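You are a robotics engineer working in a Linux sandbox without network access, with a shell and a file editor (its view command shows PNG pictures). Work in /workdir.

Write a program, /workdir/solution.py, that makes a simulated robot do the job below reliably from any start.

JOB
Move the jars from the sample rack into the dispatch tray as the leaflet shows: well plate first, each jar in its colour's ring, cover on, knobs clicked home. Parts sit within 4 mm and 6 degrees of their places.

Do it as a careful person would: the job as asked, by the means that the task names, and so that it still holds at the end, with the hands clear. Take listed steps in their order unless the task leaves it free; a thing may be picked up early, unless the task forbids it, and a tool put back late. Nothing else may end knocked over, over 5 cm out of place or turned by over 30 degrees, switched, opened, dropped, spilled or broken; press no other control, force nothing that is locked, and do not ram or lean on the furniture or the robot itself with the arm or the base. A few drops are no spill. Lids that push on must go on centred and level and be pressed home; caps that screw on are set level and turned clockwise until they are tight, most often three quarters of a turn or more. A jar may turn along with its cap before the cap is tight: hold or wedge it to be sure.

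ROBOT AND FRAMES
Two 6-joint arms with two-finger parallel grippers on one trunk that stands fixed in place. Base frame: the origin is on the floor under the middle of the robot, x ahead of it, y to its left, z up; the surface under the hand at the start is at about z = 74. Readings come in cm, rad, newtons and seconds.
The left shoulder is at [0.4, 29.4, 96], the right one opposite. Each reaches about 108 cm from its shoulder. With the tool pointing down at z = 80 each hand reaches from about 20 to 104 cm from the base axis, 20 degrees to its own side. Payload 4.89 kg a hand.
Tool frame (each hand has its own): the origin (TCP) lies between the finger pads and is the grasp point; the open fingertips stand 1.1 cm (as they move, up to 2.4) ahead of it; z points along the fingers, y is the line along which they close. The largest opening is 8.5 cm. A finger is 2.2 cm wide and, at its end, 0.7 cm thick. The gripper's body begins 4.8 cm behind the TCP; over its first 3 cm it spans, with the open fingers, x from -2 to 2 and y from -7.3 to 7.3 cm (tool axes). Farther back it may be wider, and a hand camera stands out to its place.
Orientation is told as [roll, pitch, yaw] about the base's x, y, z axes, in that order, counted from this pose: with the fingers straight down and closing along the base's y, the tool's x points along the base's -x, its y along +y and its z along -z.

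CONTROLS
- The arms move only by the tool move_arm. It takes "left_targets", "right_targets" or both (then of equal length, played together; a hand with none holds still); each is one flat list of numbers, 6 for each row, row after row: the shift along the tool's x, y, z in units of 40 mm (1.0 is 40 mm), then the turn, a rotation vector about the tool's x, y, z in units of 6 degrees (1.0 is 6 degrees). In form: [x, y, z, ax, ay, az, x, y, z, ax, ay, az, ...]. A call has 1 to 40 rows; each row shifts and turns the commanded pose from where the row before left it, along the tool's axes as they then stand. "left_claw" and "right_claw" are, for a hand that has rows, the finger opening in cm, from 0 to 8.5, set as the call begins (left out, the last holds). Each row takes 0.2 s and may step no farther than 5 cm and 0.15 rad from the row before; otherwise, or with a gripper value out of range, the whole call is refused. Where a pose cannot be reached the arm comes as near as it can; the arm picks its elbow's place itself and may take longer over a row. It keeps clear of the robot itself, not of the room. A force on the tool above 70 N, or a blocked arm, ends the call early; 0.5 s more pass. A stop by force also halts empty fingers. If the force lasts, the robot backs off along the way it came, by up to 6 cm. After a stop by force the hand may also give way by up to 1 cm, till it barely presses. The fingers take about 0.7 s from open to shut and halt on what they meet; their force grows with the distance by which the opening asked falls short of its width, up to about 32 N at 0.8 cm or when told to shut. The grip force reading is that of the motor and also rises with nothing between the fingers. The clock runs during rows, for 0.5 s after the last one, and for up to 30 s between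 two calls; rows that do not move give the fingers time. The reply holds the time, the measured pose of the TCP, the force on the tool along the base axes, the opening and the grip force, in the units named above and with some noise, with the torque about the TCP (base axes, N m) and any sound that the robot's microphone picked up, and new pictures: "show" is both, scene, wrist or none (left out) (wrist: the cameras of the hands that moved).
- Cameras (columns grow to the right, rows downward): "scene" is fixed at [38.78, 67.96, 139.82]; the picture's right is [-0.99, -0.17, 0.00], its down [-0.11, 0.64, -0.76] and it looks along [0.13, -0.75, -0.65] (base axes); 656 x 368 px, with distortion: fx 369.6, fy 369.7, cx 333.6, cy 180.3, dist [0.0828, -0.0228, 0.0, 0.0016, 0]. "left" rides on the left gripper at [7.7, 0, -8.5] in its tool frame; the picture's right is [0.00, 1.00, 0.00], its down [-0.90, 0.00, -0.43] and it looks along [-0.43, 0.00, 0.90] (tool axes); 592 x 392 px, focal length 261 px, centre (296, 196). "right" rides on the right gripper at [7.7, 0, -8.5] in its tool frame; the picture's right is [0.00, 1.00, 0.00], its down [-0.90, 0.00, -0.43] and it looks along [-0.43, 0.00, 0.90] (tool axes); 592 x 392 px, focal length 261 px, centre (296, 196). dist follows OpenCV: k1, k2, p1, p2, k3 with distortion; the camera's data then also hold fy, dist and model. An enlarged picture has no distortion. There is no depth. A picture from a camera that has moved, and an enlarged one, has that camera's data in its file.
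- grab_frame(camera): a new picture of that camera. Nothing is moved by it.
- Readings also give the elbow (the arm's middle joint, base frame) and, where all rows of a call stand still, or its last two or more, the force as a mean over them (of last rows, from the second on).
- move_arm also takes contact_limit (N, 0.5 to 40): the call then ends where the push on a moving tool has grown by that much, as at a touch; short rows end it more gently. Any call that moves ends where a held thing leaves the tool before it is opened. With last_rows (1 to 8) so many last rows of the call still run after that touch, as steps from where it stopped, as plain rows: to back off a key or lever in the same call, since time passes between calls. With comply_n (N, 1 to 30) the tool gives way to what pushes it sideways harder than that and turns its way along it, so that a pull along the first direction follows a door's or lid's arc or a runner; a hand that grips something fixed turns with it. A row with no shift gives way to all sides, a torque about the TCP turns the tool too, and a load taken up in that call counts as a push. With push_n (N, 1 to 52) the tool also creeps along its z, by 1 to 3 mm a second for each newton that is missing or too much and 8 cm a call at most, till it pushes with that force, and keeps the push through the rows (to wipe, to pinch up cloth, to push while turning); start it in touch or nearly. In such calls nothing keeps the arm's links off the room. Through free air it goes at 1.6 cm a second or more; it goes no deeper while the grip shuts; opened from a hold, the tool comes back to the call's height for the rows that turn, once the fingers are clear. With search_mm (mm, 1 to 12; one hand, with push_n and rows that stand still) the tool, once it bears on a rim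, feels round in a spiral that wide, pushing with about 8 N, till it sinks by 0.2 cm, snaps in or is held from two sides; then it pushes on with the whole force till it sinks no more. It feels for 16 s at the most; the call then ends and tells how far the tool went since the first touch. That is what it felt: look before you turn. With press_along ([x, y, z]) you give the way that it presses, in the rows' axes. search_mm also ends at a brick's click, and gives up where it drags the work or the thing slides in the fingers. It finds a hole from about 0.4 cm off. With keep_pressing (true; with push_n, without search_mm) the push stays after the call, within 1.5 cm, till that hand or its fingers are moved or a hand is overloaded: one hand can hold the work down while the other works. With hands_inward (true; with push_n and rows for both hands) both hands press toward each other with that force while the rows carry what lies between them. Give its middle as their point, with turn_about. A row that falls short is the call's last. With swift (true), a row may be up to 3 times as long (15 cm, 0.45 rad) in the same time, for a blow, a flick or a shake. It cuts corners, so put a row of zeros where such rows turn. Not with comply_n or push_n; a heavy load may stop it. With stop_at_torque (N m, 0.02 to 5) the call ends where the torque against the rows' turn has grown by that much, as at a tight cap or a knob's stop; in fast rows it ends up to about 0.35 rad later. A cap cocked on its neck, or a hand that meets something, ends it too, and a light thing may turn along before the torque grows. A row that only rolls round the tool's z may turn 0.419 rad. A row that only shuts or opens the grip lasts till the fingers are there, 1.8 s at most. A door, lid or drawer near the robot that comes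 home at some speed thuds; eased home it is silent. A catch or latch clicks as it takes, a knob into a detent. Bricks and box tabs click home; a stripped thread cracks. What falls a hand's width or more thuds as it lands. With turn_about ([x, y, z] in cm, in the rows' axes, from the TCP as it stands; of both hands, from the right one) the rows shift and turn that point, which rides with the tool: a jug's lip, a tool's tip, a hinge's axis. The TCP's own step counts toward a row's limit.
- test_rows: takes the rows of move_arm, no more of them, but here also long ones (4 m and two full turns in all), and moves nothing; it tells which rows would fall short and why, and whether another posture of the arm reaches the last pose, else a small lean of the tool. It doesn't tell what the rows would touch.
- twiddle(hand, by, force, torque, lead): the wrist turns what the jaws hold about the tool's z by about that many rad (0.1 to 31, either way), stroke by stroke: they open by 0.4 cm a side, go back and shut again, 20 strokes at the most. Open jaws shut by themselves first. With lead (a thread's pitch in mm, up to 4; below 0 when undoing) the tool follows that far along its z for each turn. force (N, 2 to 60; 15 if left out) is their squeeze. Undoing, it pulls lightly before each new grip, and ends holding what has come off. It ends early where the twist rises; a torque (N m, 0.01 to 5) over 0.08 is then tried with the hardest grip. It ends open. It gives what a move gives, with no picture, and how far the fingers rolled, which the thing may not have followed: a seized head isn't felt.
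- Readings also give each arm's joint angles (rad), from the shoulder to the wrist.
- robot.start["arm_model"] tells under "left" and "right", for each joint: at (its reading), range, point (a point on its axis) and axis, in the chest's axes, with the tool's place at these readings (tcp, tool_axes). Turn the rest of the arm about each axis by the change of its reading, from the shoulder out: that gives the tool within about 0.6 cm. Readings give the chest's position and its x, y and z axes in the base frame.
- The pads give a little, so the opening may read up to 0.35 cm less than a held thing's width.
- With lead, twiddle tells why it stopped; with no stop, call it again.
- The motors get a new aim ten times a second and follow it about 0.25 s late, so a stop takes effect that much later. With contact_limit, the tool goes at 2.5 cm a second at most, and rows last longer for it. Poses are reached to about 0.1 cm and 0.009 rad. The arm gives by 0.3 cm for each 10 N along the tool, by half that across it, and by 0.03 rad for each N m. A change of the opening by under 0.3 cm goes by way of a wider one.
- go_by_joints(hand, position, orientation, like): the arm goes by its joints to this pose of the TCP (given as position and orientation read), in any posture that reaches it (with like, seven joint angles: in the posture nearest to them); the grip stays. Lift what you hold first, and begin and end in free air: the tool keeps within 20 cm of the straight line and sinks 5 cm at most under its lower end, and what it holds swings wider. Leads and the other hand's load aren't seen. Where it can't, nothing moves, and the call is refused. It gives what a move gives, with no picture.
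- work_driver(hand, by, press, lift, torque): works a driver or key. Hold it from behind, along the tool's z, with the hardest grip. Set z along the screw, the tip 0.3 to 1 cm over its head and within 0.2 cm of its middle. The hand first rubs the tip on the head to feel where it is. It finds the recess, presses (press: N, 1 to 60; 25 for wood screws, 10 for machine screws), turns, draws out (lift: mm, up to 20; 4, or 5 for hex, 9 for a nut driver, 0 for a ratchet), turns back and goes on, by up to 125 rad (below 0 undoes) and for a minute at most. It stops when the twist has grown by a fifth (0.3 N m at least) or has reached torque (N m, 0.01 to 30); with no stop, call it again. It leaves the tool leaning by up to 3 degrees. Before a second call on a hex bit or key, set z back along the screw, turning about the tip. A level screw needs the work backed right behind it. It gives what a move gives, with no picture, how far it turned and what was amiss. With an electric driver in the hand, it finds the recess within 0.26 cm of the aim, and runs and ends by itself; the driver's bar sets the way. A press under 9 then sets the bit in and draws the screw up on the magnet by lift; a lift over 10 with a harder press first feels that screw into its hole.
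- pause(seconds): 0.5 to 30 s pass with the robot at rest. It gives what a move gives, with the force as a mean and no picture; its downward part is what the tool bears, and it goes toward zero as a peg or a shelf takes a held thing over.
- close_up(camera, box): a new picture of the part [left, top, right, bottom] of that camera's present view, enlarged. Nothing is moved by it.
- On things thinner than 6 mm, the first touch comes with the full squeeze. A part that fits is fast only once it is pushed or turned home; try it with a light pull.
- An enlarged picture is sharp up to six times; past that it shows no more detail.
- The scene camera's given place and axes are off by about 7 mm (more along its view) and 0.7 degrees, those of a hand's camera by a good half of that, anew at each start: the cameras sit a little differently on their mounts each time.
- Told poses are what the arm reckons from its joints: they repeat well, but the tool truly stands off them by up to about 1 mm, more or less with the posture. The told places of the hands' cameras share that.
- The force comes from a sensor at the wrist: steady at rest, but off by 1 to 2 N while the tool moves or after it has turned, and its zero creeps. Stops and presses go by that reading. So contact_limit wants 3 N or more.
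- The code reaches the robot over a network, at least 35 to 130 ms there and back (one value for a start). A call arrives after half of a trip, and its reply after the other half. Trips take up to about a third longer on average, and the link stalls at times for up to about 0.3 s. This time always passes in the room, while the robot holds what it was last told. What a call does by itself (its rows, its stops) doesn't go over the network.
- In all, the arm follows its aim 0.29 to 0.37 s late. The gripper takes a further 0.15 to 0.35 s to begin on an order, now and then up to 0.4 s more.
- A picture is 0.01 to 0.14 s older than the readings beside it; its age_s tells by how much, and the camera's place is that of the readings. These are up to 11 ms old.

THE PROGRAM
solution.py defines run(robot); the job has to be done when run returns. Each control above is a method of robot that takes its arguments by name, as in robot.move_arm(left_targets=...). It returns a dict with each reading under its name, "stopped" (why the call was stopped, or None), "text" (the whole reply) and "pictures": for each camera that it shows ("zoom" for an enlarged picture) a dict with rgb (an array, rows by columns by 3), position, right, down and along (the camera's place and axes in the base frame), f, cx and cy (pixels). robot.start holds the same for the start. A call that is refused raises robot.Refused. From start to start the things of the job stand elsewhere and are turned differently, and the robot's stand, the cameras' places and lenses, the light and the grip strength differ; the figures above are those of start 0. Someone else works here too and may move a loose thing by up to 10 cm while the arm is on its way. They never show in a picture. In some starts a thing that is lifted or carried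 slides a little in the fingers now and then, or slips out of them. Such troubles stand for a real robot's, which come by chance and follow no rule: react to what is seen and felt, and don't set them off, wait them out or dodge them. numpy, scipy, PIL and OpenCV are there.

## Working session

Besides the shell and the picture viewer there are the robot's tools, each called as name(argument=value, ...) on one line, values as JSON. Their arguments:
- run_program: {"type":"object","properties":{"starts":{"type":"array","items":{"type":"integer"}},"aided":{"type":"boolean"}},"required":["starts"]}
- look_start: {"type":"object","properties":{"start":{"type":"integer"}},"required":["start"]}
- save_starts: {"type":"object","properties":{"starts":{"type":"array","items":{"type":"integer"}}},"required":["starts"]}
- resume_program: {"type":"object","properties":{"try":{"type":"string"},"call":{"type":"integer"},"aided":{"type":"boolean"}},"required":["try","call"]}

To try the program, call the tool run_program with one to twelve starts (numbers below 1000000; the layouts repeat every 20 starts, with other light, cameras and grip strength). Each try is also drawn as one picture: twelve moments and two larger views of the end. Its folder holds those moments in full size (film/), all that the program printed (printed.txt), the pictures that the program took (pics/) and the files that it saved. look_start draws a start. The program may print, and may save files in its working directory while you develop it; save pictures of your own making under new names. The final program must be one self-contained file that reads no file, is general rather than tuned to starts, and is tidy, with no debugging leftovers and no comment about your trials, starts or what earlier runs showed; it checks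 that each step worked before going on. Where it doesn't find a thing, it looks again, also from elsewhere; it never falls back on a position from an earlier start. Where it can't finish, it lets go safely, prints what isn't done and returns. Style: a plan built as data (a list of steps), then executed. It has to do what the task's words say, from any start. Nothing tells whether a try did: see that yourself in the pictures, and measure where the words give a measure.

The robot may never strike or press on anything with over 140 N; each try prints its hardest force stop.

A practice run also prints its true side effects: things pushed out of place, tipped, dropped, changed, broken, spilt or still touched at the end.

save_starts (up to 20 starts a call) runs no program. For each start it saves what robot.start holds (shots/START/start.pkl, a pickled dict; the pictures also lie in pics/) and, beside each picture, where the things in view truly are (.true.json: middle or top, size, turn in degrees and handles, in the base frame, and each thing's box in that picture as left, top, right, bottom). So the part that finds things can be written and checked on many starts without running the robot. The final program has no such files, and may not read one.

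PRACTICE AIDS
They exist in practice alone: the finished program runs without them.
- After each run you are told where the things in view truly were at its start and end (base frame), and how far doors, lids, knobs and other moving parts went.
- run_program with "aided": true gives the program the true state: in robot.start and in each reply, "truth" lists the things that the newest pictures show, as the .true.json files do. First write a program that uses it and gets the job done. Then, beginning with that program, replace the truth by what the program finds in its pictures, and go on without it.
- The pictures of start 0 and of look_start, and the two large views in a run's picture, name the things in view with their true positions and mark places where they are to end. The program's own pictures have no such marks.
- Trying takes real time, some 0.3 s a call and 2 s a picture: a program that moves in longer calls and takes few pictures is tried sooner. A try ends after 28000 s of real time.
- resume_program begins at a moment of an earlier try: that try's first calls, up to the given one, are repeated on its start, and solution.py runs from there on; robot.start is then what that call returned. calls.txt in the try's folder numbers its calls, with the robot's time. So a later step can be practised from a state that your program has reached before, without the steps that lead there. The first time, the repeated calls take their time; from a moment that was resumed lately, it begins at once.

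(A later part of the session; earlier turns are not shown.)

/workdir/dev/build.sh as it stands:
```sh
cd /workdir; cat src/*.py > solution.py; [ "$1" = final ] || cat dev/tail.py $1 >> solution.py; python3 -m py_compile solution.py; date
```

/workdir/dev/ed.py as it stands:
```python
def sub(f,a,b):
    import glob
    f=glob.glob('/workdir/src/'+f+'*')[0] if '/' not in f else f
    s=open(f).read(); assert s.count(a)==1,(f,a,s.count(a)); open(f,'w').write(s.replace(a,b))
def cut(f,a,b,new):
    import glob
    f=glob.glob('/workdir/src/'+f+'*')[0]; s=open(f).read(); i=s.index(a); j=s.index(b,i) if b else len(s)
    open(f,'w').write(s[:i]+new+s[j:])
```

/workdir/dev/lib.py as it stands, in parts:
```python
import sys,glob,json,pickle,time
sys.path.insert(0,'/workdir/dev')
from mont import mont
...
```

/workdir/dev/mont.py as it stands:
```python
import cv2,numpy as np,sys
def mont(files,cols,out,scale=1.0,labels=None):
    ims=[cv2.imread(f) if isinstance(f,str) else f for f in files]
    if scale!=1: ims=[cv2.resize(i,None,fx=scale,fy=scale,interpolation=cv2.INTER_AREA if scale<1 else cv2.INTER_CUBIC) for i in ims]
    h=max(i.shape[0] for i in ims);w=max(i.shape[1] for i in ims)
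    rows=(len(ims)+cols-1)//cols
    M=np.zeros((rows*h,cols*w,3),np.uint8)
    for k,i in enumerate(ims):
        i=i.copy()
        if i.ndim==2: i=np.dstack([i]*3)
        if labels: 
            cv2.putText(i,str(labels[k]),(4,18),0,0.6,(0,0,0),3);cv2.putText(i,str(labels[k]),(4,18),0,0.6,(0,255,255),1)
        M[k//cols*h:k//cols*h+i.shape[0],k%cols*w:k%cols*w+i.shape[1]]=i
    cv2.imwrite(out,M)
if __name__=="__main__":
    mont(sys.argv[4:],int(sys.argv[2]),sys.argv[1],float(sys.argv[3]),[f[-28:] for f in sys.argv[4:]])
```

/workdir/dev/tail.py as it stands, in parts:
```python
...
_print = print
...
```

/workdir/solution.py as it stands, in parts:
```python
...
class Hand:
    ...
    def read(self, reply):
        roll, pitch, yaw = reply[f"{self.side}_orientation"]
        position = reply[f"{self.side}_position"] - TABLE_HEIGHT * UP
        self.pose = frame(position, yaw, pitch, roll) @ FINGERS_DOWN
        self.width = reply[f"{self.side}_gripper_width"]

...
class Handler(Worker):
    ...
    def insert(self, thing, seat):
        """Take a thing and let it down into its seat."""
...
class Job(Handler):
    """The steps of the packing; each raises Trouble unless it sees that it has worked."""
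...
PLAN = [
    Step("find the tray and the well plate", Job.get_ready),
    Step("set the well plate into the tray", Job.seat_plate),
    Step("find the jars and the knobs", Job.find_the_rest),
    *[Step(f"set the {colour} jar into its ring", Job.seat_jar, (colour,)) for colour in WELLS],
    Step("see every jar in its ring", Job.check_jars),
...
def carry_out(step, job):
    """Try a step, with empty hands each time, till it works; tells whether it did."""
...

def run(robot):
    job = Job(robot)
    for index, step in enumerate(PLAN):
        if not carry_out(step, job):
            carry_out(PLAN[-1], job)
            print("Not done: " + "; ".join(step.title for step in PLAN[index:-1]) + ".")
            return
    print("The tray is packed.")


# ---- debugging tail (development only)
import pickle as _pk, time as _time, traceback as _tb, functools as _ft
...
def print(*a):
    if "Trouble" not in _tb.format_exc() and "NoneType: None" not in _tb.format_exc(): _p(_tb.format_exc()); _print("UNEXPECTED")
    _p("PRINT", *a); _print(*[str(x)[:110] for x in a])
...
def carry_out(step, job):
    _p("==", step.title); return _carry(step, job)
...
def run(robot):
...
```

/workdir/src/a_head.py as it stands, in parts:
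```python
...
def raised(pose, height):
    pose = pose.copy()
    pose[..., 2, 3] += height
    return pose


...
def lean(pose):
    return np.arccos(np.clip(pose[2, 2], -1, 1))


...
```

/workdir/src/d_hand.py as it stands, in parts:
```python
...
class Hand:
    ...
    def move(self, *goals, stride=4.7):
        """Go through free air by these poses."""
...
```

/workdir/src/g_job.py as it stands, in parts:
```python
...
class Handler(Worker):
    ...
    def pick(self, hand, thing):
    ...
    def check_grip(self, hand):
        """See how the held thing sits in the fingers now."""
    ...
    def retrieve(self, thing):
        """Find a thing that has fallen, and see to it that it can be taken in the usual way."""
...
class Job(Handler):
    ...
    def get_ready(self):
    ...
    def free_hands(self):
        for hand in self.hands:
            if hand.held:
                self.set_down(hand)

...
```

run_program(starts=[53,64,66,68,70,78], aided=true)

```text
start 53: the program ran to its end; ended at 537 s after 264 calls; force stops 0; side effects: none; picture: runs/024_start53/film.png
truly, at the start (base frame, cm): dispatch tray middle [62.2, 23.8, 77.6], turned -96.0 degrees; well plate middle [69.5, 45.6, 74.7], turned -1.0 degrees; red powder jar middle [56.5, 4.6, 76.6], turned -84.0 degrees; orange powder jar middle [54.7, -3.7, 76.6], turned -160.0 degrees; yellow powder jar middle [94.3, -7.0, 76.6], turned -80.0 degrees; green powder jar middle [37.7, 3.6, 76.6], turned -89.0 degrees; blue powder jar middle [73.9, -8.3, 76.6], turned -27.0 degrees; purple powder jar middle [74.3, 2.8, 77.0], turned -22.0 degrees; pink powder jar middle [63.3, -8.1, 76.6], turned -21.0 degrees; black powder jar middle [48.1, 13.1, 76.6], turned 17.0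 degrees; jar cover middle [77.5, 23.0, 75.3], turned -90.0 degrees; press knob middle [44.9, -13.5, 74.9], turned 116.0 degrees; press knob middle [50.8, 29.0, 74.9], turned -171.0 degrees; teal t-shirt middle [66.9, -23.6, 78.6], its own corners (two of the hem, then the upper outer ends) [[76.7, -27.9, 74.2], [73.5, -26.0, 74.1], [76.5, -19.6, 77.1], [76.5, -21.1, 74.4]], the middle of its top edge [61.0, -21.5, 81.9], 12% lying open; sample rack middle [71.5, 0.0, 74.8], turned 0.0 degrees
truly, at the end (base frame, cm): dispatch tray middle [62.2, 23.8, 77.6], turned -96.0 degrees; well plate middle [62.1, 23.9, 75.4], turned -96.0 degrees; red powder jar middle [65.5, 31.4, 77.3], turned -130.0 degrees; orange powder jar middle [65.0, 26.2, 77.3], turned -167.0 degrees; yellow powder jar middle [64.5, 21.0, 77.3], turned -51.0 degrees; green powder jar middle [63.8, 15.9, 77.3], turned -111.0 degrees; blue powder jar middle [60.1, 32.0, 77.3], turned 76.0 degrees; purple powder jar middle [59.7, 26.7, 77.3], turned 37.0 degrees; pink powder jar middle [59.2, 21.7, 77.3], turned 18.0 degrees; black powder jar middle [58.5, 16.4, 77.3], turned 10.0 degrees; jar cover middle [62.1, 23.9, 81.2], turned -96.0 degrees; press knob middle [60.9, 12.0, 81.2], turned 165.0 degrees
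The tray is packed.
cpu 79 s, 101 pictures, 281 MB

start 64: the program ran to its end; ended at 545 s after 267 calls; force stops 0; side effects: none; picture: runs/024_start64/film.png
truly, at the start (base frame, cm): dispatch tray middle [52.2, 24.4, 77.6], turned -87.0 degrees; well plate middle [56.2, 46.5, 74.7], turned 0.0 degrees; red powder jar middle [29.3, 8.5, 76.6], turned -84.0 degrees; orange powder jar middle [79.4, -0.7, 76.6], turned 83.0 degrees; yellow powder jar middle [69.8, 2.8, 77.0], turned 1.0 degrees; green powder jar middle [39.3, 0.0, 76.6], turned 171.0 degrees; blue powder jar middle [62.9, -10.9, 76.6], turned -91.0 degrees; purple powder jar middle [64.3, 2.8, 77.0], turned -22.0 degrees; pink powder jar middle [71.9, -10.0, 76.6], turned -171.0 degrees; black powder jar middle [41.1, 6.8, 76.6], turned -151.0 degrees; jar cover middle [68.6, 21.5, 75.3], turned -82.0 degrees; press knob middle [39.5, 22.4, 74.9], turned -49.0 degrees; press knob middle [38.7, 15.8, 74.9], turned -108.0 degrees; teal t-shirt middle [56.9, -23.6, 78.6], its own corners (two of the hem, then the upper outer ends) [[66.7, -27.9, 74.2], [63.5, -26.0, 74.1], [66.5, -19.6, 77.1], [66.5, -21.1, 74.4]], the middle of its top edge [51.0, -21.5, 81.9], 12% lying open; sample rack middle [61.5, 0.0, 74.8], turned 0.0 degrees; leaflet middle [86.3, 29.0, 87.3], turned -90.0 degrees
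truly, at the end (base frame, cm): dispatch tray middle [52.2, 24.3, 77.6], turned -87.0 degrees; well plate middle [52.3, 24.3, 75.4], turned -87.0 degrees; red powder jar middle [54.6, 32.2, 77.3], turned -161.0 degrees; orange powder jar middle [54.8, 26.9, 77.3], turned 66.0 degrees; yellow powder jar middle [55.0, 21.7, 77.3], turned -71.0 degrees; green powder jar middle [55.3, 16.5, 77.3], turned -176.0 degrees; blue powder jar middle [49.1, 31.8, 77.3], turned 56.0 degrees; purple powder jar middle [49.5, 26.7, 77.3], turned 41.0 degrees; pink powder jar middle [49.7, 21.5, 77.3], turned -133.0 degrees; black powder jar middle [50.1, 16.3, 77.3], turned -148.0 degrees; jar cover middle [52.3, 24.2, 81.2], turned -87.0 degrees; press knob middle [51.5, 36.1, 81.2], turned -50.0 degrees; press knob middle [52.9, 12.4, 81.2], turned -125.0 degrees
The tray is packed.
cpu 75 s, 100 pictures, 271 MB

start 66: the program ran to its end; ended at 568 s after 277 calls; force stops 0; side effects: none; picture: runs/024_start66/film.png
truly, at the start (base frame, cm): dispatch tray middle [53.8, 6.6, 77.6], turned -93.0 degrees; well plate middle [59.8, 31.9, 74.7], turned -8.0 degrees; red powder jar middle [59.9, -22.9, 76.6], turned -6.0 degrees; orange powder jar middle [83.5, -18.3, 76.6], turned 79.0 degrees; yellow powder jar middle [41.6, -26.9, 76.6], turned 14.0 degrees; green powder jar middle [39.3, -15.6, 76.6], turned -98.0 degrees; blue powder jar middle [69.8, -17.7, 77.0], turned -91.0 degrees; purple powder jar middle [64.3, -12.2, 77.0], turned -22.0 degrees; pink powder jar middle [70.2, -25.4, 76.6], turned 35.0 degrees; black powder jar middle [32.6, 6.4, 76.6], turned 21.0 degrees; jar cover middle [67.5, 8.0, 75.3], turned -90.0 degrees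; press knob middle [39.2, -6.1, 74.9], turned -179.0 degrees; press knob middle [40.6, 3.0, 74.9], turned -43.0 degrees; teal t-shirt middle [56.9, -38.6, 78.6], its own corners (two of the hem, then the upper outer ends) [[66.7, -42.9, 74.2], [63.5, -41.0, 74.1], [66.6, -34.6, 77.1], [66.5, -36.0, 74.4]], the middle of its top edge [51.0, -36.4, 81.9], 12% lying open; sample rack middle [61.5, -15.0, 74.8], turned 0.0 degrees; leaflet middle [86.6, 12.7, 87.3], turned -92.0 degrees
truly, at the end (base frame, cm): dispatch tray middle [54.0, 6.5, 77.6], turned -92.0 degrees; well plate middle [54.0, 6.6, 75.4], turned -92.0 degrees; red powder jar middle [57.0, 14.4, 77.3], turned 28.0 degrees; orange powder jar middle [56.8, 9.2, 77.3], turned 153.0 degrees; yellow powder jar middle [56.7, 3.9, 77.3], turned -42.0 degrees; green powder jar middle [56.5, -1.3, 77.3], turned -90.0 degrees; blue powder jar middle [51.7, 14.6, 77.3], turned -159.0 degrees; purple powder jar middle [51.5, 9.2, 77.3], turned -82.0 degrees; pink powder jar middle [51.2, 4.2, 77.3], turned 42.0 degrees; black powder jar middle [51.0, -1.1, 77.3], turned 52.0 degrees; jar cover middle [54.0, 6.6, 81.2], turned -92.0 degrees; press knob middle [53.5, -5.4, 81.2], turned 119.0 degrees; press knob middle [54.4, 18.4, 81.2], turned 124.0 degrees; teal t-shirt middle [56.9, -38.6, 78.6], its own corners (two of the hem, then the upper outer ends) [[66.7, -42.9, 74.2], [63.5, -41.0, 74.1], [66.6, -34.6, 77.1], [66.5, -36.0, 74.4]], the middle of its top edge [51.0, -36.4, 81.9], 12% lying open
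The tray is packed.
cpu 81 s, 107 pictures, 275 MB

start 68: the program ran to its end; ended at 501 s after 264 calls; force stops 0; side effects: none; picture: runs/024_start68/film.png
truly, at the start (base frame, cm): dispatch tray middle [52.4, 19.5, 77.6], turned -91.0 degrees; well plate middle [57.3, 41.0, 74.7], turned -2.0 degrees; red powder jar middle [35.3, -9.2, 76.6], turned 20.0 degrees; orange powder jar middle [40.1, 6.6, 76.6], turned 76.0 degrees; yellow powder jar middle [67.0, -2.3, 77.0], turned 15.0 degrees; green powder jar middle [48.1, -15.2, 76.6], turned -60.0 degrees; blue powder jar middle [68.4, -7.6, 77.0], turned -77.0 degrees; purple powder jar middle [61.7, -3.6, 77.0], turned -8.0 degrees; pink powder jar middle [78.6, -8.9, 76.6], turned 103.0 degrees; black powder jar middle [51.0, -6.4, 77.0], turned -54.0 degrees; jar cover middle [68.2, 19.7, 75.3], turned -91.0 degrees; press knob middle [30.3, 3.6, 74.9], turned 131.0 degrees; press knob middle [38.4, 20.7, 74.9], turned 95.0 degrees; sample rack middle [59.7, -7.0, 74.8], turned 14.0 degrees; teal t-shirt middle [56.9, -28.6, 78.6], its own corners (two of the hem, then the upper outer ends) [[66.7, -32.9, 74.2], [63.5, -31.0, 74.1], [66.5, -24.6, 77.1], [66.5, -26.1, 74.4]], the middle of its top edge [51.0, -26.5, 81.9], 12% lying open; leaflet middle [86.3, 21.0, 87.3], turned -85.0 degrees
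truly, at the end (base frame, cm): dispatch tray middle [52.4, 19.6, 77.6], turned -91.0 degrees; well plate middle [52.4, 19.7, 75.4], turned -91.0 degrees; red powder jar middle [55.2, 27.4, 77.3], turned 109.0 degrees; orange powder jar middle [55.2, 22.3, 77.3], turned 47.0 degrees; yellow powder jar middle [55.1, 17.1, 77.3], turned 40.0 degrees; green powder jar middle [55.0, 11.8, 77.3], turned 30.0 degrees; blue powder jar middle [49.8, 27.5, 77.3], turned -72.0 degrees; purple powder jar middle [49.8, 22.4, 77.3], turned 16.0 degrees; pink powder jar middle [49.7, 17.3, 77.3], turned 122.0 degrees; black powder jar middle [49.7, 12.1, 77.3], turned -35.0 degrees; jar cover middle [52.5, 19.5, 81.2], turned -90.0 degrees; press knob middle [52.5, 31.5, 81.2], turned 165.0 degrees; press knob middle [52.3, 7.7, 81.2], turned 130.0 degrees; teal t-shirt middle [56.9, -28.6, 78.6], its own corners (two of the hem, then the upper outer ends) [[66.7, -32.9, 74.2], [63.5, -31.0, 74.1], [66.5, -24.6, 77.1], [66.5, -26.1, 74.4]], the middle of its top edge [51.0, -26.5, 81.9], 12% lying open
The tray is packed.
cpu 78 s, 103 pictures, 263 MB

start 70: the program ran to its end; ended at 493 s after 262 calls; force stops 0; side effects: none; picture: runs/024_start70/film.png
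truly, at the start (base frame, cm): dispatch tray middle [55.0, 17.6, 77.6], turned -86.0 degrees; well plate middle [61.4, 41.7, 74.7], turned 3.0 degrees; red powder jar middle [32.2, 15.6, 76.6], turned -154.0 degrees; orange powder jar middle [68.4, -9.6, 77.0], turned -113.0 degrees; yellow powder jar middle [73.8, -3.9, 77.0], turned 2.0 degrees; green powder jar middle [34.0, 7.1, 76.6], turned 153.0 degrees; blue powder jar middle [73.9, -9.4, 77.0], turned -90.0 degrees; purple powder jar middle [84.4, -12.6, 76.6], turned 19.0 degrees; pink powder jar middle [62.9, -9.7, 77.0], turned -136.0 degrees; black powder jar middle [57.3, -4.3, 77.0], turned -67.0 degrees; jar cover middle [71.0, 14.7, 75.3], turned -91.0 degrees; press knob middle [49.7, -6.7, 74.9], turned -103.0 degrees; press knob middle [41.4, 20.5, 74.9], turned 47.0 degrees; teal t-shirt middle [61.9, -28.6, 78.6], its own corners (two of the hem, then the upper outer ends) [[71.7, -32.9, 74.2], [68.5, -31.0, 74.1], [71.5, -24.6, 77.1], [71.5, -26.1, 74.4]], the middle of its top edge [56.0, -26.5, 81.9], 12% lying open; sample rack middle [65.6, -6.9, 74.8], turned 1.0 degrees; leaflet middle [89.5, 14.2, 87.3], turned -90.0 degrees
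truly, at the end (base frame, cm): dispatch tray middle [55.1, 17.6, 77.6], turned -86.0 degrees; well plate middle [55.2, 17.5, 75.4], turned -86.0 degrees; red powder jar middle [57.3, 25.5, 77.3], turned -90.0 degrees; orange powder jar middle [57.7, 20.4, 77.3], turned -29.0 degrees; yellow powder jar middle [58.1, 15.2, 77.3], turned 12.0 degrees; green powder jar middle [58.5, 9.9, 77.3], turned 138.0 degrees; blue powder jar middle [51.9, 25.1, 77.3], turned -125.0 degrees; purple powder jar middle [52.3, 19.9, 77.3], turned 9.0 degrees; pink powder jar middle [52.7, 14.8, 77.3], turned -96.0 degrees; black powder jar middle [53.2, 9.6, 77.3], turned -28.0 degrees; jar cover middle [55.2, 17.6, 81.2], turned -86.0 degrees; press knob middle [54.2, 29.4, 81.2], turned -58.0 degrees; press knob middle [56.0, 5.7, 81.2], turned 92.0 degrees
The tray is packed.
cpu 77 s, 101 pictures, 265 MB

start 78: the program ran to its end; ended at 499 s after 262 calls; force stops 0; side effects: none; picture: runs/024_start78/film.png
truly, at the start (base frame, cm): dispatch tray middle [57.5, 13.0, 77.6], turned -90.0 degrees; well plate middle [60.3, 35.0, 74.7], turned 0.0 degrees; red powder jar middle [45.5, 15.7, 76.6], turned -158.0 degrees; orange powder jar middle [76.6, -22.0, 76.6], turned -116.0 degrees; yellow powder jar middle [75.2, -6.6, 77.0], turned 0.0 degrees; green powder jar middle [29.6, -4.7, 76.6], turned 98.0 degrees; blue powder jar middle [75.1, -12.1, 77.0], turned -92.0 degrees; purple powder jar middle [41.7, -2.7, 76.6], turned -137.0 degrees; pink powder jar middle [88.3, -16.7, 76.6], turned 29.0 degrees; black powder jar middle [58.7, -6.2, 77.0], turned -69.0 degrees; jar cover middle [70.7, 11.3, 75.3], turned -89.0 degrees; press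 knob middle [52.7, -19.8, 74.9], turned 98.0 degrees; press knob middle [47.5, -5.6, 74.9], turned 69.0 degrees; teal t-shirt middle [61.9, -33.6, 78.6], its own corners (two of the hem, then the upper outer ends) [[71.7, -37.9, 74.2], [68.5, -36.0, 74.1], [71.5, -29.6, 77.1], [71.5, -31.1, 74.4]], the middle of its top edge [56.0, -31.5, 81.9], 12% lying open; sample rack middle [66.9, -9.2, 74.8], turned -1.0 degrees; leaflet middle [91.5, 16.9, 87.3], turned -89.0 degrees
truly, at the end (base frame, cm): dispatch tray middle [57.5, 13.0, 77.6], turned -90.0 degrees; well plate middle [57.6, 13.1, 75.4], turned -90.0 degrees; red powder jar middle [60.3, 20.9, 77.3], turned 127.0 degrees; orange powder jar middle [60.4, 15.7, 77.3], turned -123.0 degrees; yellow powder jar middle [60.3, 10.6, 77.3], turned 10.0 degrees; green powder jar middle [60.3, 5.4, 77.3], turned 83.0 degrees; blue powder jar middle [55.0, 21.0, 77.3], turned 43.0 degrees; purple powder jar middle [55.0, 15.8, 77.3], turned -123.0 degrees; pink powder jar middle [54.9, 10.5, 77.3], turned 19.0 degrees; black powder jar middle [54.9, 5.4, 77.3], turned -39.0 degrees; jar cover middle [57.6, 13.1, 81.2], turned -90.0 degrees; press knob middle [57.5, 1.1, 81.2], turned 108.0 degrees; press knob middle [57.5, 24.9, 81.2], turned 100.0 degrees; teal t-shirt middle [61.9, -33.6, 78.6], its own corners (two of the hem, then the upper outer ends) [[71.7, -37.9, 74.2], [68.5, -36.0, 74.1], [71.5, -29.6, 77.1], [71.5, -31.1, 74.4]], the middle of its top edge [56.0, -31.5, 81.9], 12% lying open
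The tray is packed.
cpu 78 s, 101 pictures, 279 MB
```

View /workdir/runs/024_start53/film.png

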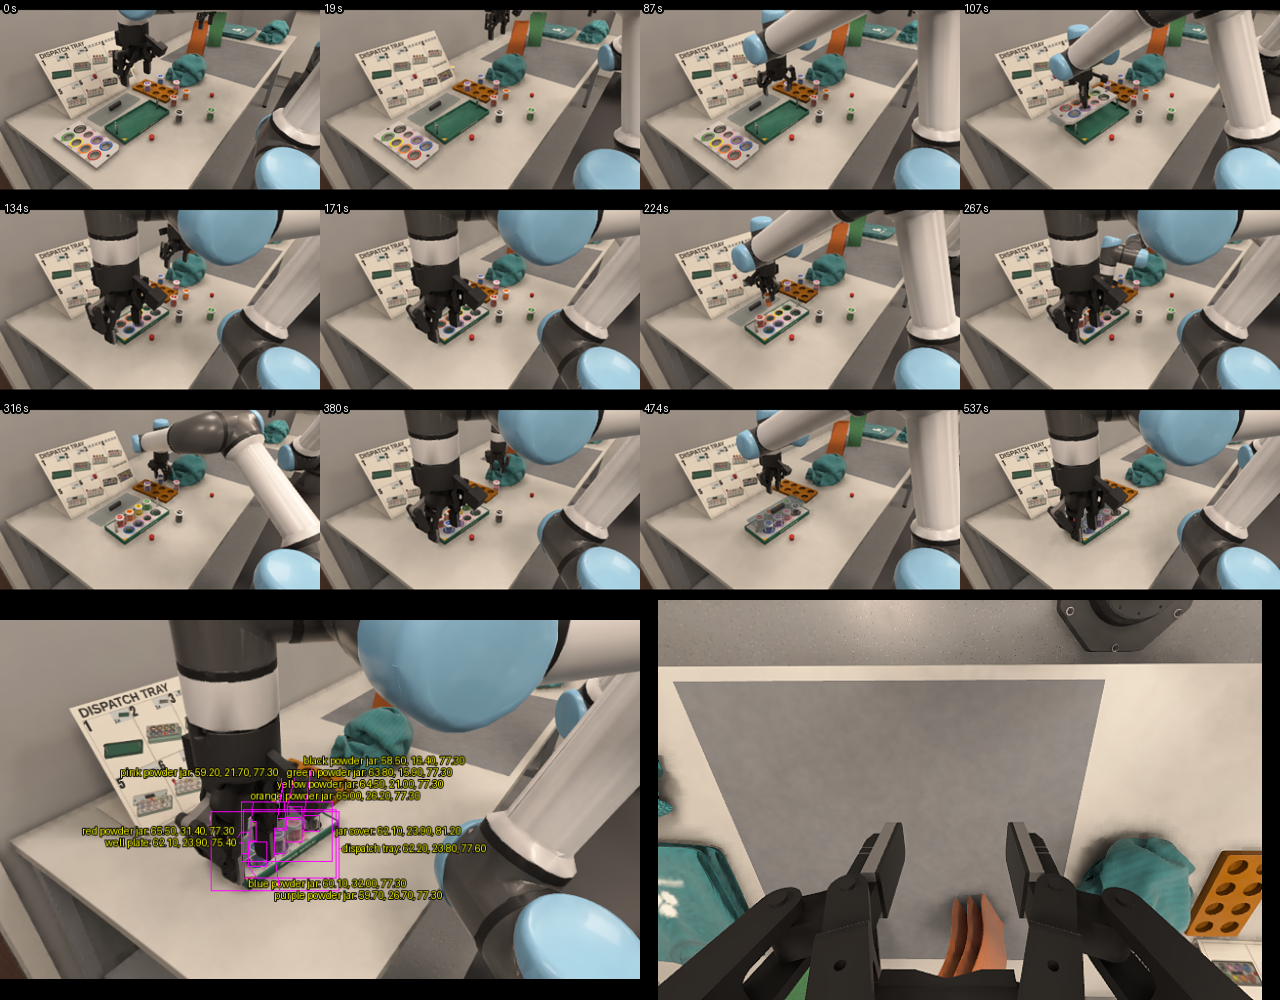

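```bash
cd /workdir; grep -E "TRUE press knob|snap" runs/024_start53/log.txt | tail -14 | sed -E 's/^ +//' | cut -c1-260; grep -c "heard" runs/024_*/log.txt; grep -h "heard" runs/02[1-4]_*/log.txt | grep -o "heard[^']*" | sed -E 's/[0-9.]+//g' | sort | uniq -c
```

```text
TRUE press knob [63.4, 35.9, 84.1] yaw -92.0 tilt 0 in tool [-0.17 -0.03  1.77]
TRUE press knob [63.4, 35.7, 82.7] yaw -92.0 tilt 0 in tool [-0.17 -0.01  1.74]
TRUE press knob [63.4, 35.7, 81.3] yaw -92.0 tilt 0 in tool [-0.13  0.04  1.79]
#242 t497.3 left 3 {'push_n': 14} [63.45, 35.55, 82.98] [-0.004, 0.0, 1.372] F [-1.0, 0.1, 12.1] w 2.17 36.3  ['heard: snap']
TRUE press knob [63.5, 35.7, 81.2] yaw -92.0 tilt 0 in tool [-0.16 -0.01  1.78]
TRUE press knob [44.9, -13.4, 74.9] yaw 116.0 tilt 0 in tool [-0.23  0.06  1.8 ]
TRUE press knob [44.9, -13.4, 77.4] yaw 116.0 tilt 0 in tool [-0.25  0.04  1.8 ]
TRUE press knob [60.7, 12.2, 84.1] yaw 164.0 tilt 0 in tool [-0.25 -0.01  1.79]
TRUE press knob [60.7, 12.1, 82.7] yaw 165.0 tilt 1 in tool [-0.2   0.05  1.82]
TRUE press knob [60.8, 12.0, 81.3] yaw 165.0 tilt 1 in tool [-0.15  0.04  1.85]
#260 t527.0 left 3 {'push_n': 14} [60.78, 11.81, 83.02] [-0.023, -0.012, 1.291] F [-1.7, 1.1, 12.7] w 2.17 35.8  ['heard: snap']
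TRUE press knob [60.8, 12.0, 81.2] yaw 165.0 tilt 1 in tool [-0.17  0.08  1.82]
TRUE press knob [60.9, 12.0, 81.2] yaw 165.0 tilt 1 in tool [-0.18 -0.02  1.82]
TRUE press knob [60.9, 12.0, 81.2] yaw 165.0 tilt 0 in tool [-0.2  -0.04  1.7 ]
runs/024_start53/log.txt:2
runs/024_start64/log.txt:2
runs/024_start66/log.txt:2
runs/024_start68/log.txt:2
runs/024_start70/log.txt:2
runs/024_start78/log.txt:2
     43 heard: snap
```

```bash
cd /workdir && cat > /tmp/e6.py <<'EOF'
import sys; sys.path.insert(0,'/workdir/dev')
from ed import *
cut('h_','def run(robot):',None,'''def run(robot):
    job, undone = Job(robot), list(PLAN)
    while undone and carry_out(undone[0], job):
        undone.pop(0)
    if undone and carry_out(undone[-1], job):
        undone.pop()
    if undone:
        print("Not done: " + "; ".join(step.title for step in undone) + ".")
    else:
        print("The tray is packed.")
''')
EOF
python3 /tmp/e6.py && bash dev/build.sh final && tail -50 solution.py && grep -nE "truth|open\(|pickle|start ?[0-9]" solution.py; python3 - <<'EOF'
import ast,re
src=open('/workdir/solution.py').read()
t=ast.parse(src)
names=set()
for n in ast.walk(t):
    if isinstance(n,(ast.FunctionDef,ast.ClassDef)): names.add(n.name)
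    if isinstance(n,ast.Name) and isinstance(n.ctx,ast.Store): names.add(n.id)
    if isinstance(n,ast.alias): names.add(n.asname or n.name)
print([n for n in names if len(re.findall(r'\b'+re.escape(n)+r'\b',src))<2])
EOF
cp solution.py /tmp/final_v1.py
```

```text
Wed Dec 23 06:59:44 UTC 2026

    def stand_clear(self):
        for hand in self.hands:
            self.park(hand)


# ---------------------------------------------------------------- the plan

class Step(NamedTuple):
    title: str
    action: Callable
    arguments: tuple = ()


PLAN = [
    Step("find the tray and the well plate", Job.get_ready),
    Step("set the well plate into the tray", Job.seat_plate),
    Step("find the jars and the knobs", Job.find_the_rest),
    *[Step(f"set the {colour} jar into its ring", Job.seat_jar, (colour,)) for colour in WELLS],
    Step("see every jar in its ring", Job.check_jars),
    Step("put the cover on", Job.seat_cover),
    Step("click the first knob home", Job.seat_knob, (-1,)),
    Step("click the second knob home", Job.seat_knob, (1,)),
    Step("take the hands away", Job.stand_clear),
]
ATTEMPTS = 8


def carry_out(step, job):
    """Try a step, with empty hands each time, till it works; tells whether it did."""
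    for _ in range(ATTEMPTS):
        try:
            job.free_hands()
            step.action(job, *step.arguments)
            return True
        except Exception as trouble:  # whatever it is, the hands must still let go safely
            print(f"While trying to {step.title}: {trouble}.")
    return False


def run(robot):
    job, undone = Job(robot), list(PLAN)
    while undone and carry_out(undone[0], job):
        undone.pop(0)
    if undone and carry_out(undone[-1], job):
        undone.pop()
    if undone:
        print("Not done: " + "; ".join(step.title for step in undone) + ".")
    else:
        print("The tray is packed.")
[]
```

run_program(starts=[100,101,102,103,104,105,106])

```text
start 100: the program ran to its end; ended at 528 s after 262 calls; force stops 0; side effects: none; picture: runs/025_start100/film.png
truly, at the start (base frame, cm): dispatch tray middle [43.9, 3.9, 77.6], turned 126.0 degrees; well plate middle [54.2, 27.4, 74.7], turned 1.0 degrees; red powder jar middle [83.5, -29.1, 76.6], turned -131.0 degrees; orange powder jar middle [63.8, -23.4, 77.0], turned -120.0 degrees; yellow powder jar middle [69.8, -18.5, 77.0], turned -5.0 degrees; green powder jar middle [52.8, -22.3, 77.0], turned -166.0 degrees; blue powder jar middle [69.2, -24.0, 77.0], turned -97.0 degrees; purple powder jar middle [64.3, -18.0, 77.0], turned -28.0 degrees; pink powder jar middle [79.9, -18.9, 76.6], turned -42.0 degrees; black powder jar middle [37.7, -31.8, 76.6], turned -91.0 degrees; jar cover middle [66.5, 2.3, 75.3], turned -86.0 degrees; press knob middle [77.1, -30.8, 74.9], turned 59.0 degrees; press knob middle [29.2, -18.5, 74.9], turned 54.0 degrees; teal t-shirt middle [56.9, -43.6, 78.6], its own corners (two of the hem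, then the upper outer ends) [[66.7, -47.9, 74.2], [63.5, -46.0, 74.1], [66.5, -39.6, 77.1], [66.5, -41.1, 74.4]], the middle of its top edge [51.0, -41.5, 81.9], 12% lying open; leaflet middle [85.7, 9.9, 87.3], turned -89.0 degrees; sample rack middle [61.3, -20.4, 74.8], turned -6.0 degrees
truly, at the end (base frame, cm): dispatch tray middle [43.9, 3.8, 77.6], turned 126.0 degrees; well plate middle [43.8, 3.8, 75.4], turned 126.0 degrees; red powder jar middle [46.2, -4.0, 77.3], turned -126.0 degrees; orange powder jar middle [43.1, 0.2, 77.3], turned -34.0 degrees; yellow powder jar middle [40.0, 4.5, 77.3], turned -4.0 degrees; green powder jar middle [37.0, 8.7, 77.3], turned -170.0 degrees; blue powder jar middle [50.6, -0.9, 77.3], turned -126.0 degrees; purple powder jar middle [47.4, 3.4, 77.3], turned 47.0 degrees; pink powder jar middle [44.5, 7.5, 77.3], turned -12.0 degrees; black powder jar middle [41.3, 11.8, 77.3], turned -61.0 degrees; jar cover middle [43.9, 3.9, 81.2], turned -54.0 degrees; press knob middle [37.0, 13.5, 81.2], turned 110.0 degrees; press knob middle [50.8, -5.8, 81.2], turned -15.0 degrees; teal t-shirt middle [56.9, -43.6, 78.6], its own corners (two of the hem, then the upper outer ends) [[66.7, -47.9, 74.2], [63.5, -46.0, 74.1], [66.5, -39.6, 77.1], [66.5, -41.1, 74.4]], the middle of its top edge [51.0, -41.5, 81.9], 12% lying open
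The tray is packed.

start 101: the program ran to its end; ended at 527 s after 265 calls; force stops 0; side effects: none; picture: runs/025_start101/film.png
truly, at the start (base frame, cm): dispatch tray middle [63.3, 23.2, 77.6], turned -87.0 degrees; well plate middle [65.8, 47.7, 74.7], turned 5.0 degrees; red powder jar middle [49.1, 27.5, 76.6], turned 174.0 degrees; orange powder jar middle [56.1, -8.5, 76.6], turned -38.0 degrees; yellow powder jar middle [79.8, 2.8, 77.0], turned 1.0 degrees; green powder jar middle [86.8, 2.0, 76.6], turned -131.0 degrees; blue powder jar middle [76.0, -9.1, 76.6], turned 58.0 degrees; purple powder jar middle [94.2, -6.1, 76.6], turned -21.0 degrees; pink powder jar middle [50.7, 14.6, 76.6], turned 95.0 degrees; black powder jar middle [42.8, 5.2, 76.6], turned -61.0 degrees; jar cover middle [77.5, 23.0, 75.3], turned -90.0 degrees; press knob middle [48.3, 4.6, 74.9], turned -75.0 degrees; press knob middle [47.3, -9.4, 74.9], turned -142.0 degrees; teal t-shirt middle [66.9, -23.6, 78.6], its own corners (two of the hem, then the upper outer ends) [[76.7, -27.9, 74.2], [73.5, -26.0, 74.1], [76.5, -19.6, 77.1], [76.5, -21.1, 74.4]], the middle of its top edge [61.0, -21.5, 81.9], 12% lying open; leaflet middle [95.1, 32.1, 87.3], turned -86.0 degrees; sample rack middle [71.5, 0.0, 74.8], turned 0.0 degrees
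truly, at the end (base frame, cm): dispatch tray middle [63.3, 23.1, 77.6], turned -88.0 degrees; well plate middle [63.2, 23.2, 75.4], turned -88.0 degrees; red powder jar middle [65.6, 31.1, 77.3], turned 176.0 degrees; orange powder jar middle [65.8, 25.8, 77.3], turned -31.0 degrees; yellow powder jar middle [66.0, 20.6, 77.3], turned -51.0 degrees; green powder jar middle [66.3, 15.4, 77.3], turned -73.0 degrees; blue powder jar middle [60.1, 30.8, 77.3], turned 175.0 degrees; purple powder jar middle [60.4, 25.6, 77.3], turned -19.0 degrees; pink powder jar middle [60.6, 20.4, 77.3], turned 118.0 degrees; black powder jar middle [60.8, 15.2, 77.3], turned -79.0 degrees; jar cover middle [63.3, 23.0, 81.2], turned -88.0 degrees; press knob middle [62.8, 35.0, 81.2], turned -18.0 degrees; press knob middle [63.7, 11.2, 81.2], turned -91.0 degrees
The tray is packed.

start 102: the program ran to its end; ended at 577 s after 283 calls; force stops 0; side effects: none; picture: runs/025_start102/film.png
truly, at the start (base frame, cm): dispatch tray middle [52.7, 20.6, 77.6], turned 177.0 degrees; well plate middle [76.9, 38.6, 74.7], turned 3.0 degrees; red powder jar middle [63.2, -13.8, 76.6], turned -33.0 degrees; orange powder jar middle [74.1, 11.0, 76.6], turned -41.0 degrees; yellow powder jar middle [84.8, -7.2, 77.0], turned 1.0 degrees; green powder jar middle [103.3, -13.3, 76.6], turned 141.0 degrees; blue powder jar middle [47.7, -11.9, 76.6], turned 156.0 degrees; purple powder jar middle [79.3, -7.2, 77.0], turned -22.0 degrees; pink powder jar middle [73.8, -12.7, 77.0], turned -137.0 degrees; black powder jar middle [92.4, -14.4, 76.6], turned 136.0 degrees; jar cover middle [83.9, 12.9, 75.3], turned -87.0 degrees; press knob middle [63.9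, 10.0, 74.9], turned -91.0 degrees; press knob middle [54.2, -7.2, 74.9], turned 48.0 degrees; sample rack middle [76.5, -10.0, 74.8], turned 0.0 degrees; teal t-shirt middle [71.9, -33.6, 78.6], its own corners (two of the hem, then the upper outer ends) [[81.7, -37.9, 74.2], [78.5, -36.0, 74.1], [81.5, -29.6, 77.1], [81.5, -31.1, 74.4]], the middle of its top edge [66.0, -31.5, 81.9], 12% lying open
truly, at the end (base frame, cm): dispatch tray middle [52.8, 20.7, 77.6], turned 177.0 degrees; well plate middle [52.7, 20.8, 75.4], turned 177.0 degrees; red powder jar middle [60.4, 17.7, 77.3], turned -6.0 degrees; orange powder jar middle [55.2, 18.0, 77.3], turned -65.0 degrees; yellow powder jar middle [50.0, 18.3, 77.3], turned 9.0 degrees; green powder jar middle [44.8, 18.5, 77.3], turned 88.0 degrees; blue powder jar middle [60.7, 23.2, 77.3], turned 170.0 degrees; purple powder jar middle [55.5, 23.3, 77.3], turned -45.0 degrees; pink powder jar middle [50.3, 23.6, 77.3], turned -105.0 degrees; black powder jar middle [45.2, 24.0, 77.3], turned 173.0 degrees; jar cover middle [52.8, 20.8, 81.2], turned -3.0 degrees; press knob middle [40.9, 21.4, 81.2], turned 79.0 degrees
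While trying to set the well plate into the tray: the well plate has left the fingers.
The tray is packed.

start 103: the program ran to its end; ended at 571 s after 282 calls; force stops 0; side effects: none; picture: runs/025_start103/film.png
truly, at the start (base frame, cm): dispatch tray middle [52.5, 18.0, 77.6], turned -90.0 degrees; well plate middle [59.4, 41.4, 74.7], turned 3.0 degrees; red powder jar middle [38.7, 16.6, 76.6], turned -108.0 degrees; orange powder jar middle [62.4, -16.0, 76.6], turned 169.0 degrees; yellow powder jar middle [70.3, -1.0, 77.0], turned -1.0 degrees; green powder jar middle [33.3, -0.3, 76.6], turned -103.0 degrees; blue powder jar middle [81.9, -7.9, 76.6], turned 127.0 degrees; purple powder jar middle [49.9, -13.9, 76.6], turned -66.0 degrees; pink powder jar middle [41.2, -6.8, 76.6], turned 4.0 degrees; black powder jar middle [39.9, 6.0, 76.6], turned -125.0 degrees; jar cover middle [68.3, 19.1, 75.3], turned -95.0 degrees; press knob middle [35.4, -9.1, 74.9], turned -93.0 degrees; press knob middle [41.4, -0.6, 74.9], turned 46.0 degrees; teal t-shirt middle [56.9, -28.6, 78.6], its own corners (two of the hem, then the upper outer ends) [[66.7, -32.9, 74.2], [63.5, -31.0, 74.1], [66.5, -24.6, 77.1], [66.5, -26.1, 74.4]], the middle of its top edge [51.0, -26.5, 81.9], 12% lying open; sample rack middle [62.0, -3.4, 74.8], turned -2.0 degrees; leaflet middle [86.4, 19.9, 87.3], turned -88.0 degrees
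truly, at the end (base frame, cm): dispatch tray middle [52.6, 18.6, 77.6], turned -90.0 degrees; well plate middle [52.7, 18.5, 75.4], turned -90.0 degrees; red powder jar middle [55.5, 26.3, 77.3], turned -38.0 degrees; orange powder jar middle [55.4, 21.2, 77.3], turned -162.0 degrees; yellow powder jar middle [55.4, 15.9, 77.3], turned 11.0 degrees; green powder jar middle [55.3, 10.8, 77.3], turned -113.0 degrees; blue powder jar middle [50.1, 26.4, 77.3], turned -143.0 degrees; purple powder jar middle [50.0, 21.3, 77.3], turned -32.0 degrees; pink powder jar middle [50.1, 16.0, 77.3], turned 78.0 degrees; black powder jar middle [49.9, 10.7, 77.3], turned -131.0 degrees; jar cover middle [52.6, 18.6, 81.2], turned -91.0 degrees; press knob middle [52.7, 30.5, 81.2], turned -24.0 degrees; press knob middle [52.5, 6.7, 81.2], turned 15.0 degrees; teal t-shirt middle [56.9, -28.6, 78.6], its own corners (two of the hem, then the upper outer ends) [[66.7, -32.9, 74.2], [63.5, -31.0, 74.1], [66.5, -24.6, 77.1], [66.5, -26.1, 74.4]], the middle of its top edge [51.0, -26.5, 81.9], 12% lying open
While trying to set the well plate into the tray: the well plate has left the fingers.
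The tray is packed.

start 104: the program ran to its end; ended at 533 s after 264 calls; force stops 0; side effects: none; picture: runs/025_start104/film.png
truly, at the start (base frame, cm): dispatch tray middle [52.2, 24.4, 77.6], turned -87.0 degrees; well plate middle [56.2, 46.5, 74.7], turned 0.0 degrees; red powder jar middle [29.3, 8.5, 76.6], turned -84.0 degrees; orange powder jar middle [79.4, -0.7, 76.6], turned 83.0 degrees; yellow powder jar middle [69.8, 2.8, 77.0], turned 1.0 degrees; green powder jar middle [39.3, 0.0, 76.6], turned 171.0 degrees; blue powder jar middle [62.9, -10.9, 76.6], turned -91.0 degrees; purple powder jar middle [64.3, 2.8, 77.0], turned -22.0 degrees; pink powder jar middle [71.9, -10.0, 76.6], turned -171.0 degrees; black powder jar middle [41.1, 6.8, 76.6], turned -151.0 degrees; jar cover middle [68.6, 21.5, 75.3], turned -82.0 degrees; press knob middle [39.5, 22.4, 74.9], turned -49.0 degrees; press knob middle [38.7, 15.8, 74.9], turned -108.0 degrees; teal t-shirt middle [56.9, -23.6, 78.6], its own corners (two of the hem, then the upper outer ends) [[66.7, -27.9, 74.2], [63.5, -26.0, 74.1], [66.5, -19.6, 77.1], [66.5, -21.1, 74.4]], the middle of its top edge [51.0, -21.5, 81.9], 12% lying open; sample rack middle [61.5, 0.0, 74.8], turned 0.0 degrees; leaflet middle [86.3, 29.0, 87.3], turned -90.0 degrees
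truly, at the end (base frame, cm): dispatch tray middle [52.4, 24.3, 77.6], turned -87.0 degrees; well plate middle [52.5, 24.3, 75.4], turned -87.0 degrees; orange powder jar middle [55.1, 27.0, 77.3], turned 91.0 degrees; yellow powder jar middle [55.4, 21.8, 77.3], turned 78.0 degrees; green powder jar middle [55.6, 16.7, 77.3], turned 174.0 degrees; blue powder jar middle [49.5, 31.9, 77.3], turned -159.0 degrees; purple powder jar middle [49.8, 26.8, 77.3], turned 6.0 degrees; pink powder jar middle [50.0, 21.5, 77.3], turned -143.0 degrees; black powder jar middle [50.4, 16.3, 77.3], turned -134.0 degrees; jar cover middle [52.5, 24.3, 81.2], turned -87.0 degrees; press knob middle [53.0, 12.4, 81.2], turned -120.0 degrees
The tray is packed.

start 105: the program ran to its end; ended at 507 s after 263 calls; force stops 0; side effects: none; picture: runs/025_start105/film.png
truly, at the start (base frame, cm): dispatch tray middle [52.2, 16.2, 77.6], turned -92.0 degrees; well plate middle [54.3, 43.3, 74.7], turned 1.0 degrees; red powder jar middle [57.9, -2.2, 77.0], turned -45.0 degrees; orange powder jar middle [28.1, 0.6, 76.6], turned 37.0 degrees; yellow powder jar middle [68.9, -2.1, 77.0], turned 1.0 degrees; green powder jar middle [52.4, -7.7, 77.0], turned -160.0 degrees; blue powder jar middle [64.5, -14.7, 76.6], turned -20.0 degrees; purple powder jar middle [29.5, -8.2, 76.6], turned 118.0 degrees; pink powder jar middle [57.9, -7.7, 77.0], turned -137.0 degrees; black powder jar middle [79.4, -10.3, 76.6], turned -149.0 degrees; jar cover middle [66.1, 18.2, 75.3], turned -92.0 degrees; press knob middle [41.1, -5.2, 74.9], turned 156.0 degrees; press knob middle [39.0, 9.8, 74.9], turned 161.0 degrees; teal t-shirt middle [56.9, -28.6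, 78.6], its own corners (two of the hem, then the upper outer ends) [[66.7, -32.9, 74.2], [63.5, -31.0, 74.1], [66.5, -24.6, 77.1], [66.5, -26.1, 74.4]], the middle of its top edge [51.0, -26.5, 81.9], 12% lying open; sample rack middle [60.7, -4.9, 74.8], turned 0.0 degrees; leaflet middle [85.3, 17.4, 87.3], turned -94.0 degrees
truly, at the end (base frame, cm): dispatch tray middle [52.2, 16.2, 77.6], turned -93.0 degrees; well plate middle [52.2, 16.2, 75.4], turned -93.0 degrees; red powder jar middle [55.2, 23.9, 77.3], turned -22.0 degrees; orange powder jar middle [55.0, 18.7, 77.3], turned 14.0 degrees; yellow powder jar middle [54.8, 13.5, 77.3], turned 18.0 degrees; green powder jar middle [54.6, 8.3, 77.3], turned -97.0 degrees; blue powder jar middle [49.8, 24.1, 77.3], turned -93.0 degrees; purple powder jar middle [49.6, 18.9, 77.3], turned 165.0 degrees; pink powder jar middle [49.3, 13.8, 77.3], turned -119.0 degrees; black powder jar middle [49.1, 8.5, 77.3], turned -78.0 degrees; jar cover middle [52.3, 16.1, 81.2], turned -93.0 degrees; press knob middle [52.8, 28.0, 81.2], turned -156.0 degrees; press knob middle [51.7, 4.3, 81.2], turned 164.0 degrees; teal t-shirt middle [56.9, -28.6, 78.6], its own corners (two of the hem, then the upper outer ends) [[66.7, -32.9, 74.2], [63.5, -31.0, 74.1], [66.5, -24.6, 77.1], [66.5, -26.1, 74.4]], the middle of its top edge [51.0, -26.5, 81.9], 12% lying open
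The tray is packed.

start 106: the program ran to its end; ended at 535 s after 265 calls; force stops 0; side effects: none; picture: runs/025_start106/film.png
truly, at the start (base frame, cm): dispatch tray middle [53.8, 6.6, 77.6], turned -93.0 degrees; well plate middle [59.8, 31.9, 74.7], turned -8.0 degrees; red powder jar middle [59.9, -22.9, 76.6], turned -6.0 degrees; orange powder jar middle [83.4, -18.4, 76.6], turned 79.0 degrees; yellow powder jar middle [41.5, -26.9, 76.6], turned 14.0 degrees; green powder jar middle [39.3, -15.6, 76.6], turned -98.0 degrees; blue powder jar middle [69.8, -17.8, 77.0], turned -91.0 degrees; purple powder jar middle [64.3, -12.3, 77.0], turned -22.0 degrees; pink powder jar middle [70.2, -25.4, 76.6], turned 35.0 degrees; black powder jar middle [32.6, 6.3, 76.6], turned 21.0 degrees; jar cover middle [67.5, 8.0, 75.3], turned -90.0 degrees; press knob middle [39.2, -6.2, 74.9], turned -179.0 degrees; press knob middle [40.6, 3.0, 74.9], turned -43.0 degrees; teal t-shirt middle [56.9, -38.6, 78.6], its own corners (two of the hem, then the upper outer ends) [[66.7, -42.9, 74.2], [63.5, -41.0, 74.1], [66.5, -34.6, 77.1], [66.5, -36.1, 74.4]], the middle of its top edge [51.0, -36.5, 81.9], 12% lying open; sample rack middle [61.5, -15.0, 74.8], turned 0.0 degrees; leaflet middle [86.6, 12.7, 87.3], turned -92.0 degrees
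truly, at the end (base frame, cm): dispatch tray middle [53.8, 6.5, 77.6], turned -93.0 degrees; well plate middle [53.8, 6.4, 75.4], turned -93.0 degrees; red powder jar middle [56.9, 14.1, 77.3], turned 27.0 degrees; orange powder jar middle [56.7, 8.9, 77.3], turned -154.0 degrees; yellow powder jar middle [56.5, 3.6, 77.3], turned -43.0 degrees; green powder jar middle [56.2, -1.5, 77.3], turned -91.0 degrees; blue powder jar middle [51.4, 14.3, 77.3], turned -149.0 degrees; purple powder jar middle [51.4, 9.0, 77.3], turned 10.0 degrees; pink powder jar middle [50.9, 3.9, 77.3], turned -3.0 degrees; black powder jar middle [50.8, -1.4, 77.3], turned 58.0 degrees; jar cover middle [53.9, 6.5, 81.2], turned -93.0 degrees; press knob middle [53.3, -5.4, 81.2], turned -172.0 degrees; press knob middle [54.3, 18.4, 81.2], turned -11.0 degrees; teal t-shirt middle [56.9, -38.6, 78.6], its own corners (two of the hem, then the upper outer ends) [[66.7, -42.9, 74.2], [63.5, -41.0, 74.1], [66.5, -34.6, 77.1], [66.5, -36.1, 74.4]], the middle of its top edge [51.0, -36.5, 81.9], 12% lying open
The tray is packed.
```

```bash
cd /workdir; ls runs/025_start102 runs/025_start102/film; sed -n 28,42p runs/025_start102/calls.txt; echo; sed -n 28,42p runs/025_start103/calls.txt; ls runs/025_start104/pics | tail -8; grep -lE "left the fingers" runs/*/printed.txt | while read f; do echo $f; grep "left the fingers" $f | cut -c1-120; done; ls -d runs/01[6-9]* runs/02* | wc -l
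```

```text
runs/025_start102:
calls.txt
film
film.png
pics
printed.txt
solution.py

runs/025_start102/film:
00_0s.png
01_19s.png
02_85s.png
03_102s.png
04_140s.png
05_173s.png
06_235s.png
07_277s.png
08_345s.png
09_406s.png
10_506s.png
11_577s.png
28 90.5 s grab_frame
29 92.5 s move_arm
30 94.5 s move_arm
31 94.5 s grab_frame
32 96.1 s move_arm
33 98.3 s move_arm
34 101.9 s move_arm
35 102.0 s grab_frame
36 105.6 s move_arm
37 105.7 s grab_frame
38 108.7 s move_arm
39 112.5 s move_arm
40 112.6 s grab_frame
41 114.8 s move_arm
42 116.7 s move_arm

28 90.6 s grab_frame
29 92.7 s move_arm
30 94.6 s move_arm
31 94.8 s grab_frame
32 96.7 s move_arm
33 98.4 s move_arm
34 101.6 s move_arm
35 104.6 s move_arm
36 104.8 s grab_frame
37 107.9 s move_arm
38 108.0 s grab_frame
39 111.9 s move_arm
40 114.5 s move_arm
41 114.7 s grab_frame
42 116.8 s move_arm
282_zoom.json
282_zoom.png
285_zoom.json
285_zoom.png
289_left.json
289_left.png
290_zoom.json
290_zoom.png
runs/015_start8/printed.txt
While trying to put the cover on: the cover has left the fingers.
runs/016_start12/printed.txt
While trying to set the well plate into the tray: the well plate has left the fingers.
runs/021_start21/printed.txt
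While trying to set the well plate into the tray: the well plate has left the fingers.
runs/022_start42/printed.txt
While trying to click the first knob home: the knob has left the fingers.
runs/023_start66/printed.txt
While trying to set the well plate into the tray: the well plate has left the fingers.
While trying to put the cover on: the cover has left the fingers.
runs/025_start102/printed.txt
While trying to set the well plate into the tray: the well plate has left the fingers.
runs/025_start103/printed.txt
While trying to set the well plate into the tray: the well plate has left the fingers.
45
```

```bash
cd /workdir && cat > dev/x4.py <<'EOF'
def _run(robot):
    job = Job(robot); T = job.table; job.get_ready(); out = []
    for i in range(12):
        try:
            job.free_hands()
            if T.plate.fallen: job.retrieve(T.plate)
            job.pick(job.left, T.plate); w = job.left.width
            job.left.move(raised(job.left.aim, 7)); job.check_grip(job.left)
            out.append("%.2f/%.0f" % (w, np.degrees(lean(job.left.pose @ job.left.hold))))
        except Trouble as e: out.append("LOST" if "left the fingers" in str(e) else "-")
    job.free_hands(); _print(" ".join(out))
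EOF
bash dev/build.sh dev/x4.py; cd dev; python3 - <<'EOF'
from lib import *
import os
ims=[];lab=[]
for r in ('025_start102','025_start104'):
    fs=sorted(f for f in glob.glob('/workdir/runs/%s/pics/*.png'%r) if 'zoom' not in f)
    for f in (fs[-5],fs[-1]): ims.append(cv2.imread(f)); lab.append(r+' '+os.path.basename(f))
    f=sorted(glob.glob('/workdir/runs/%s/film/*.png'%r))[-1]; ims.append(cv2.resize(cv2.imread(f),(592,392))); lab.append('end')
mont(ims,3,'/workdir/view/a.png',0.9,lab)
EOF
```

```text
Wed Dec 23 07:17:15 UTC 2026
```

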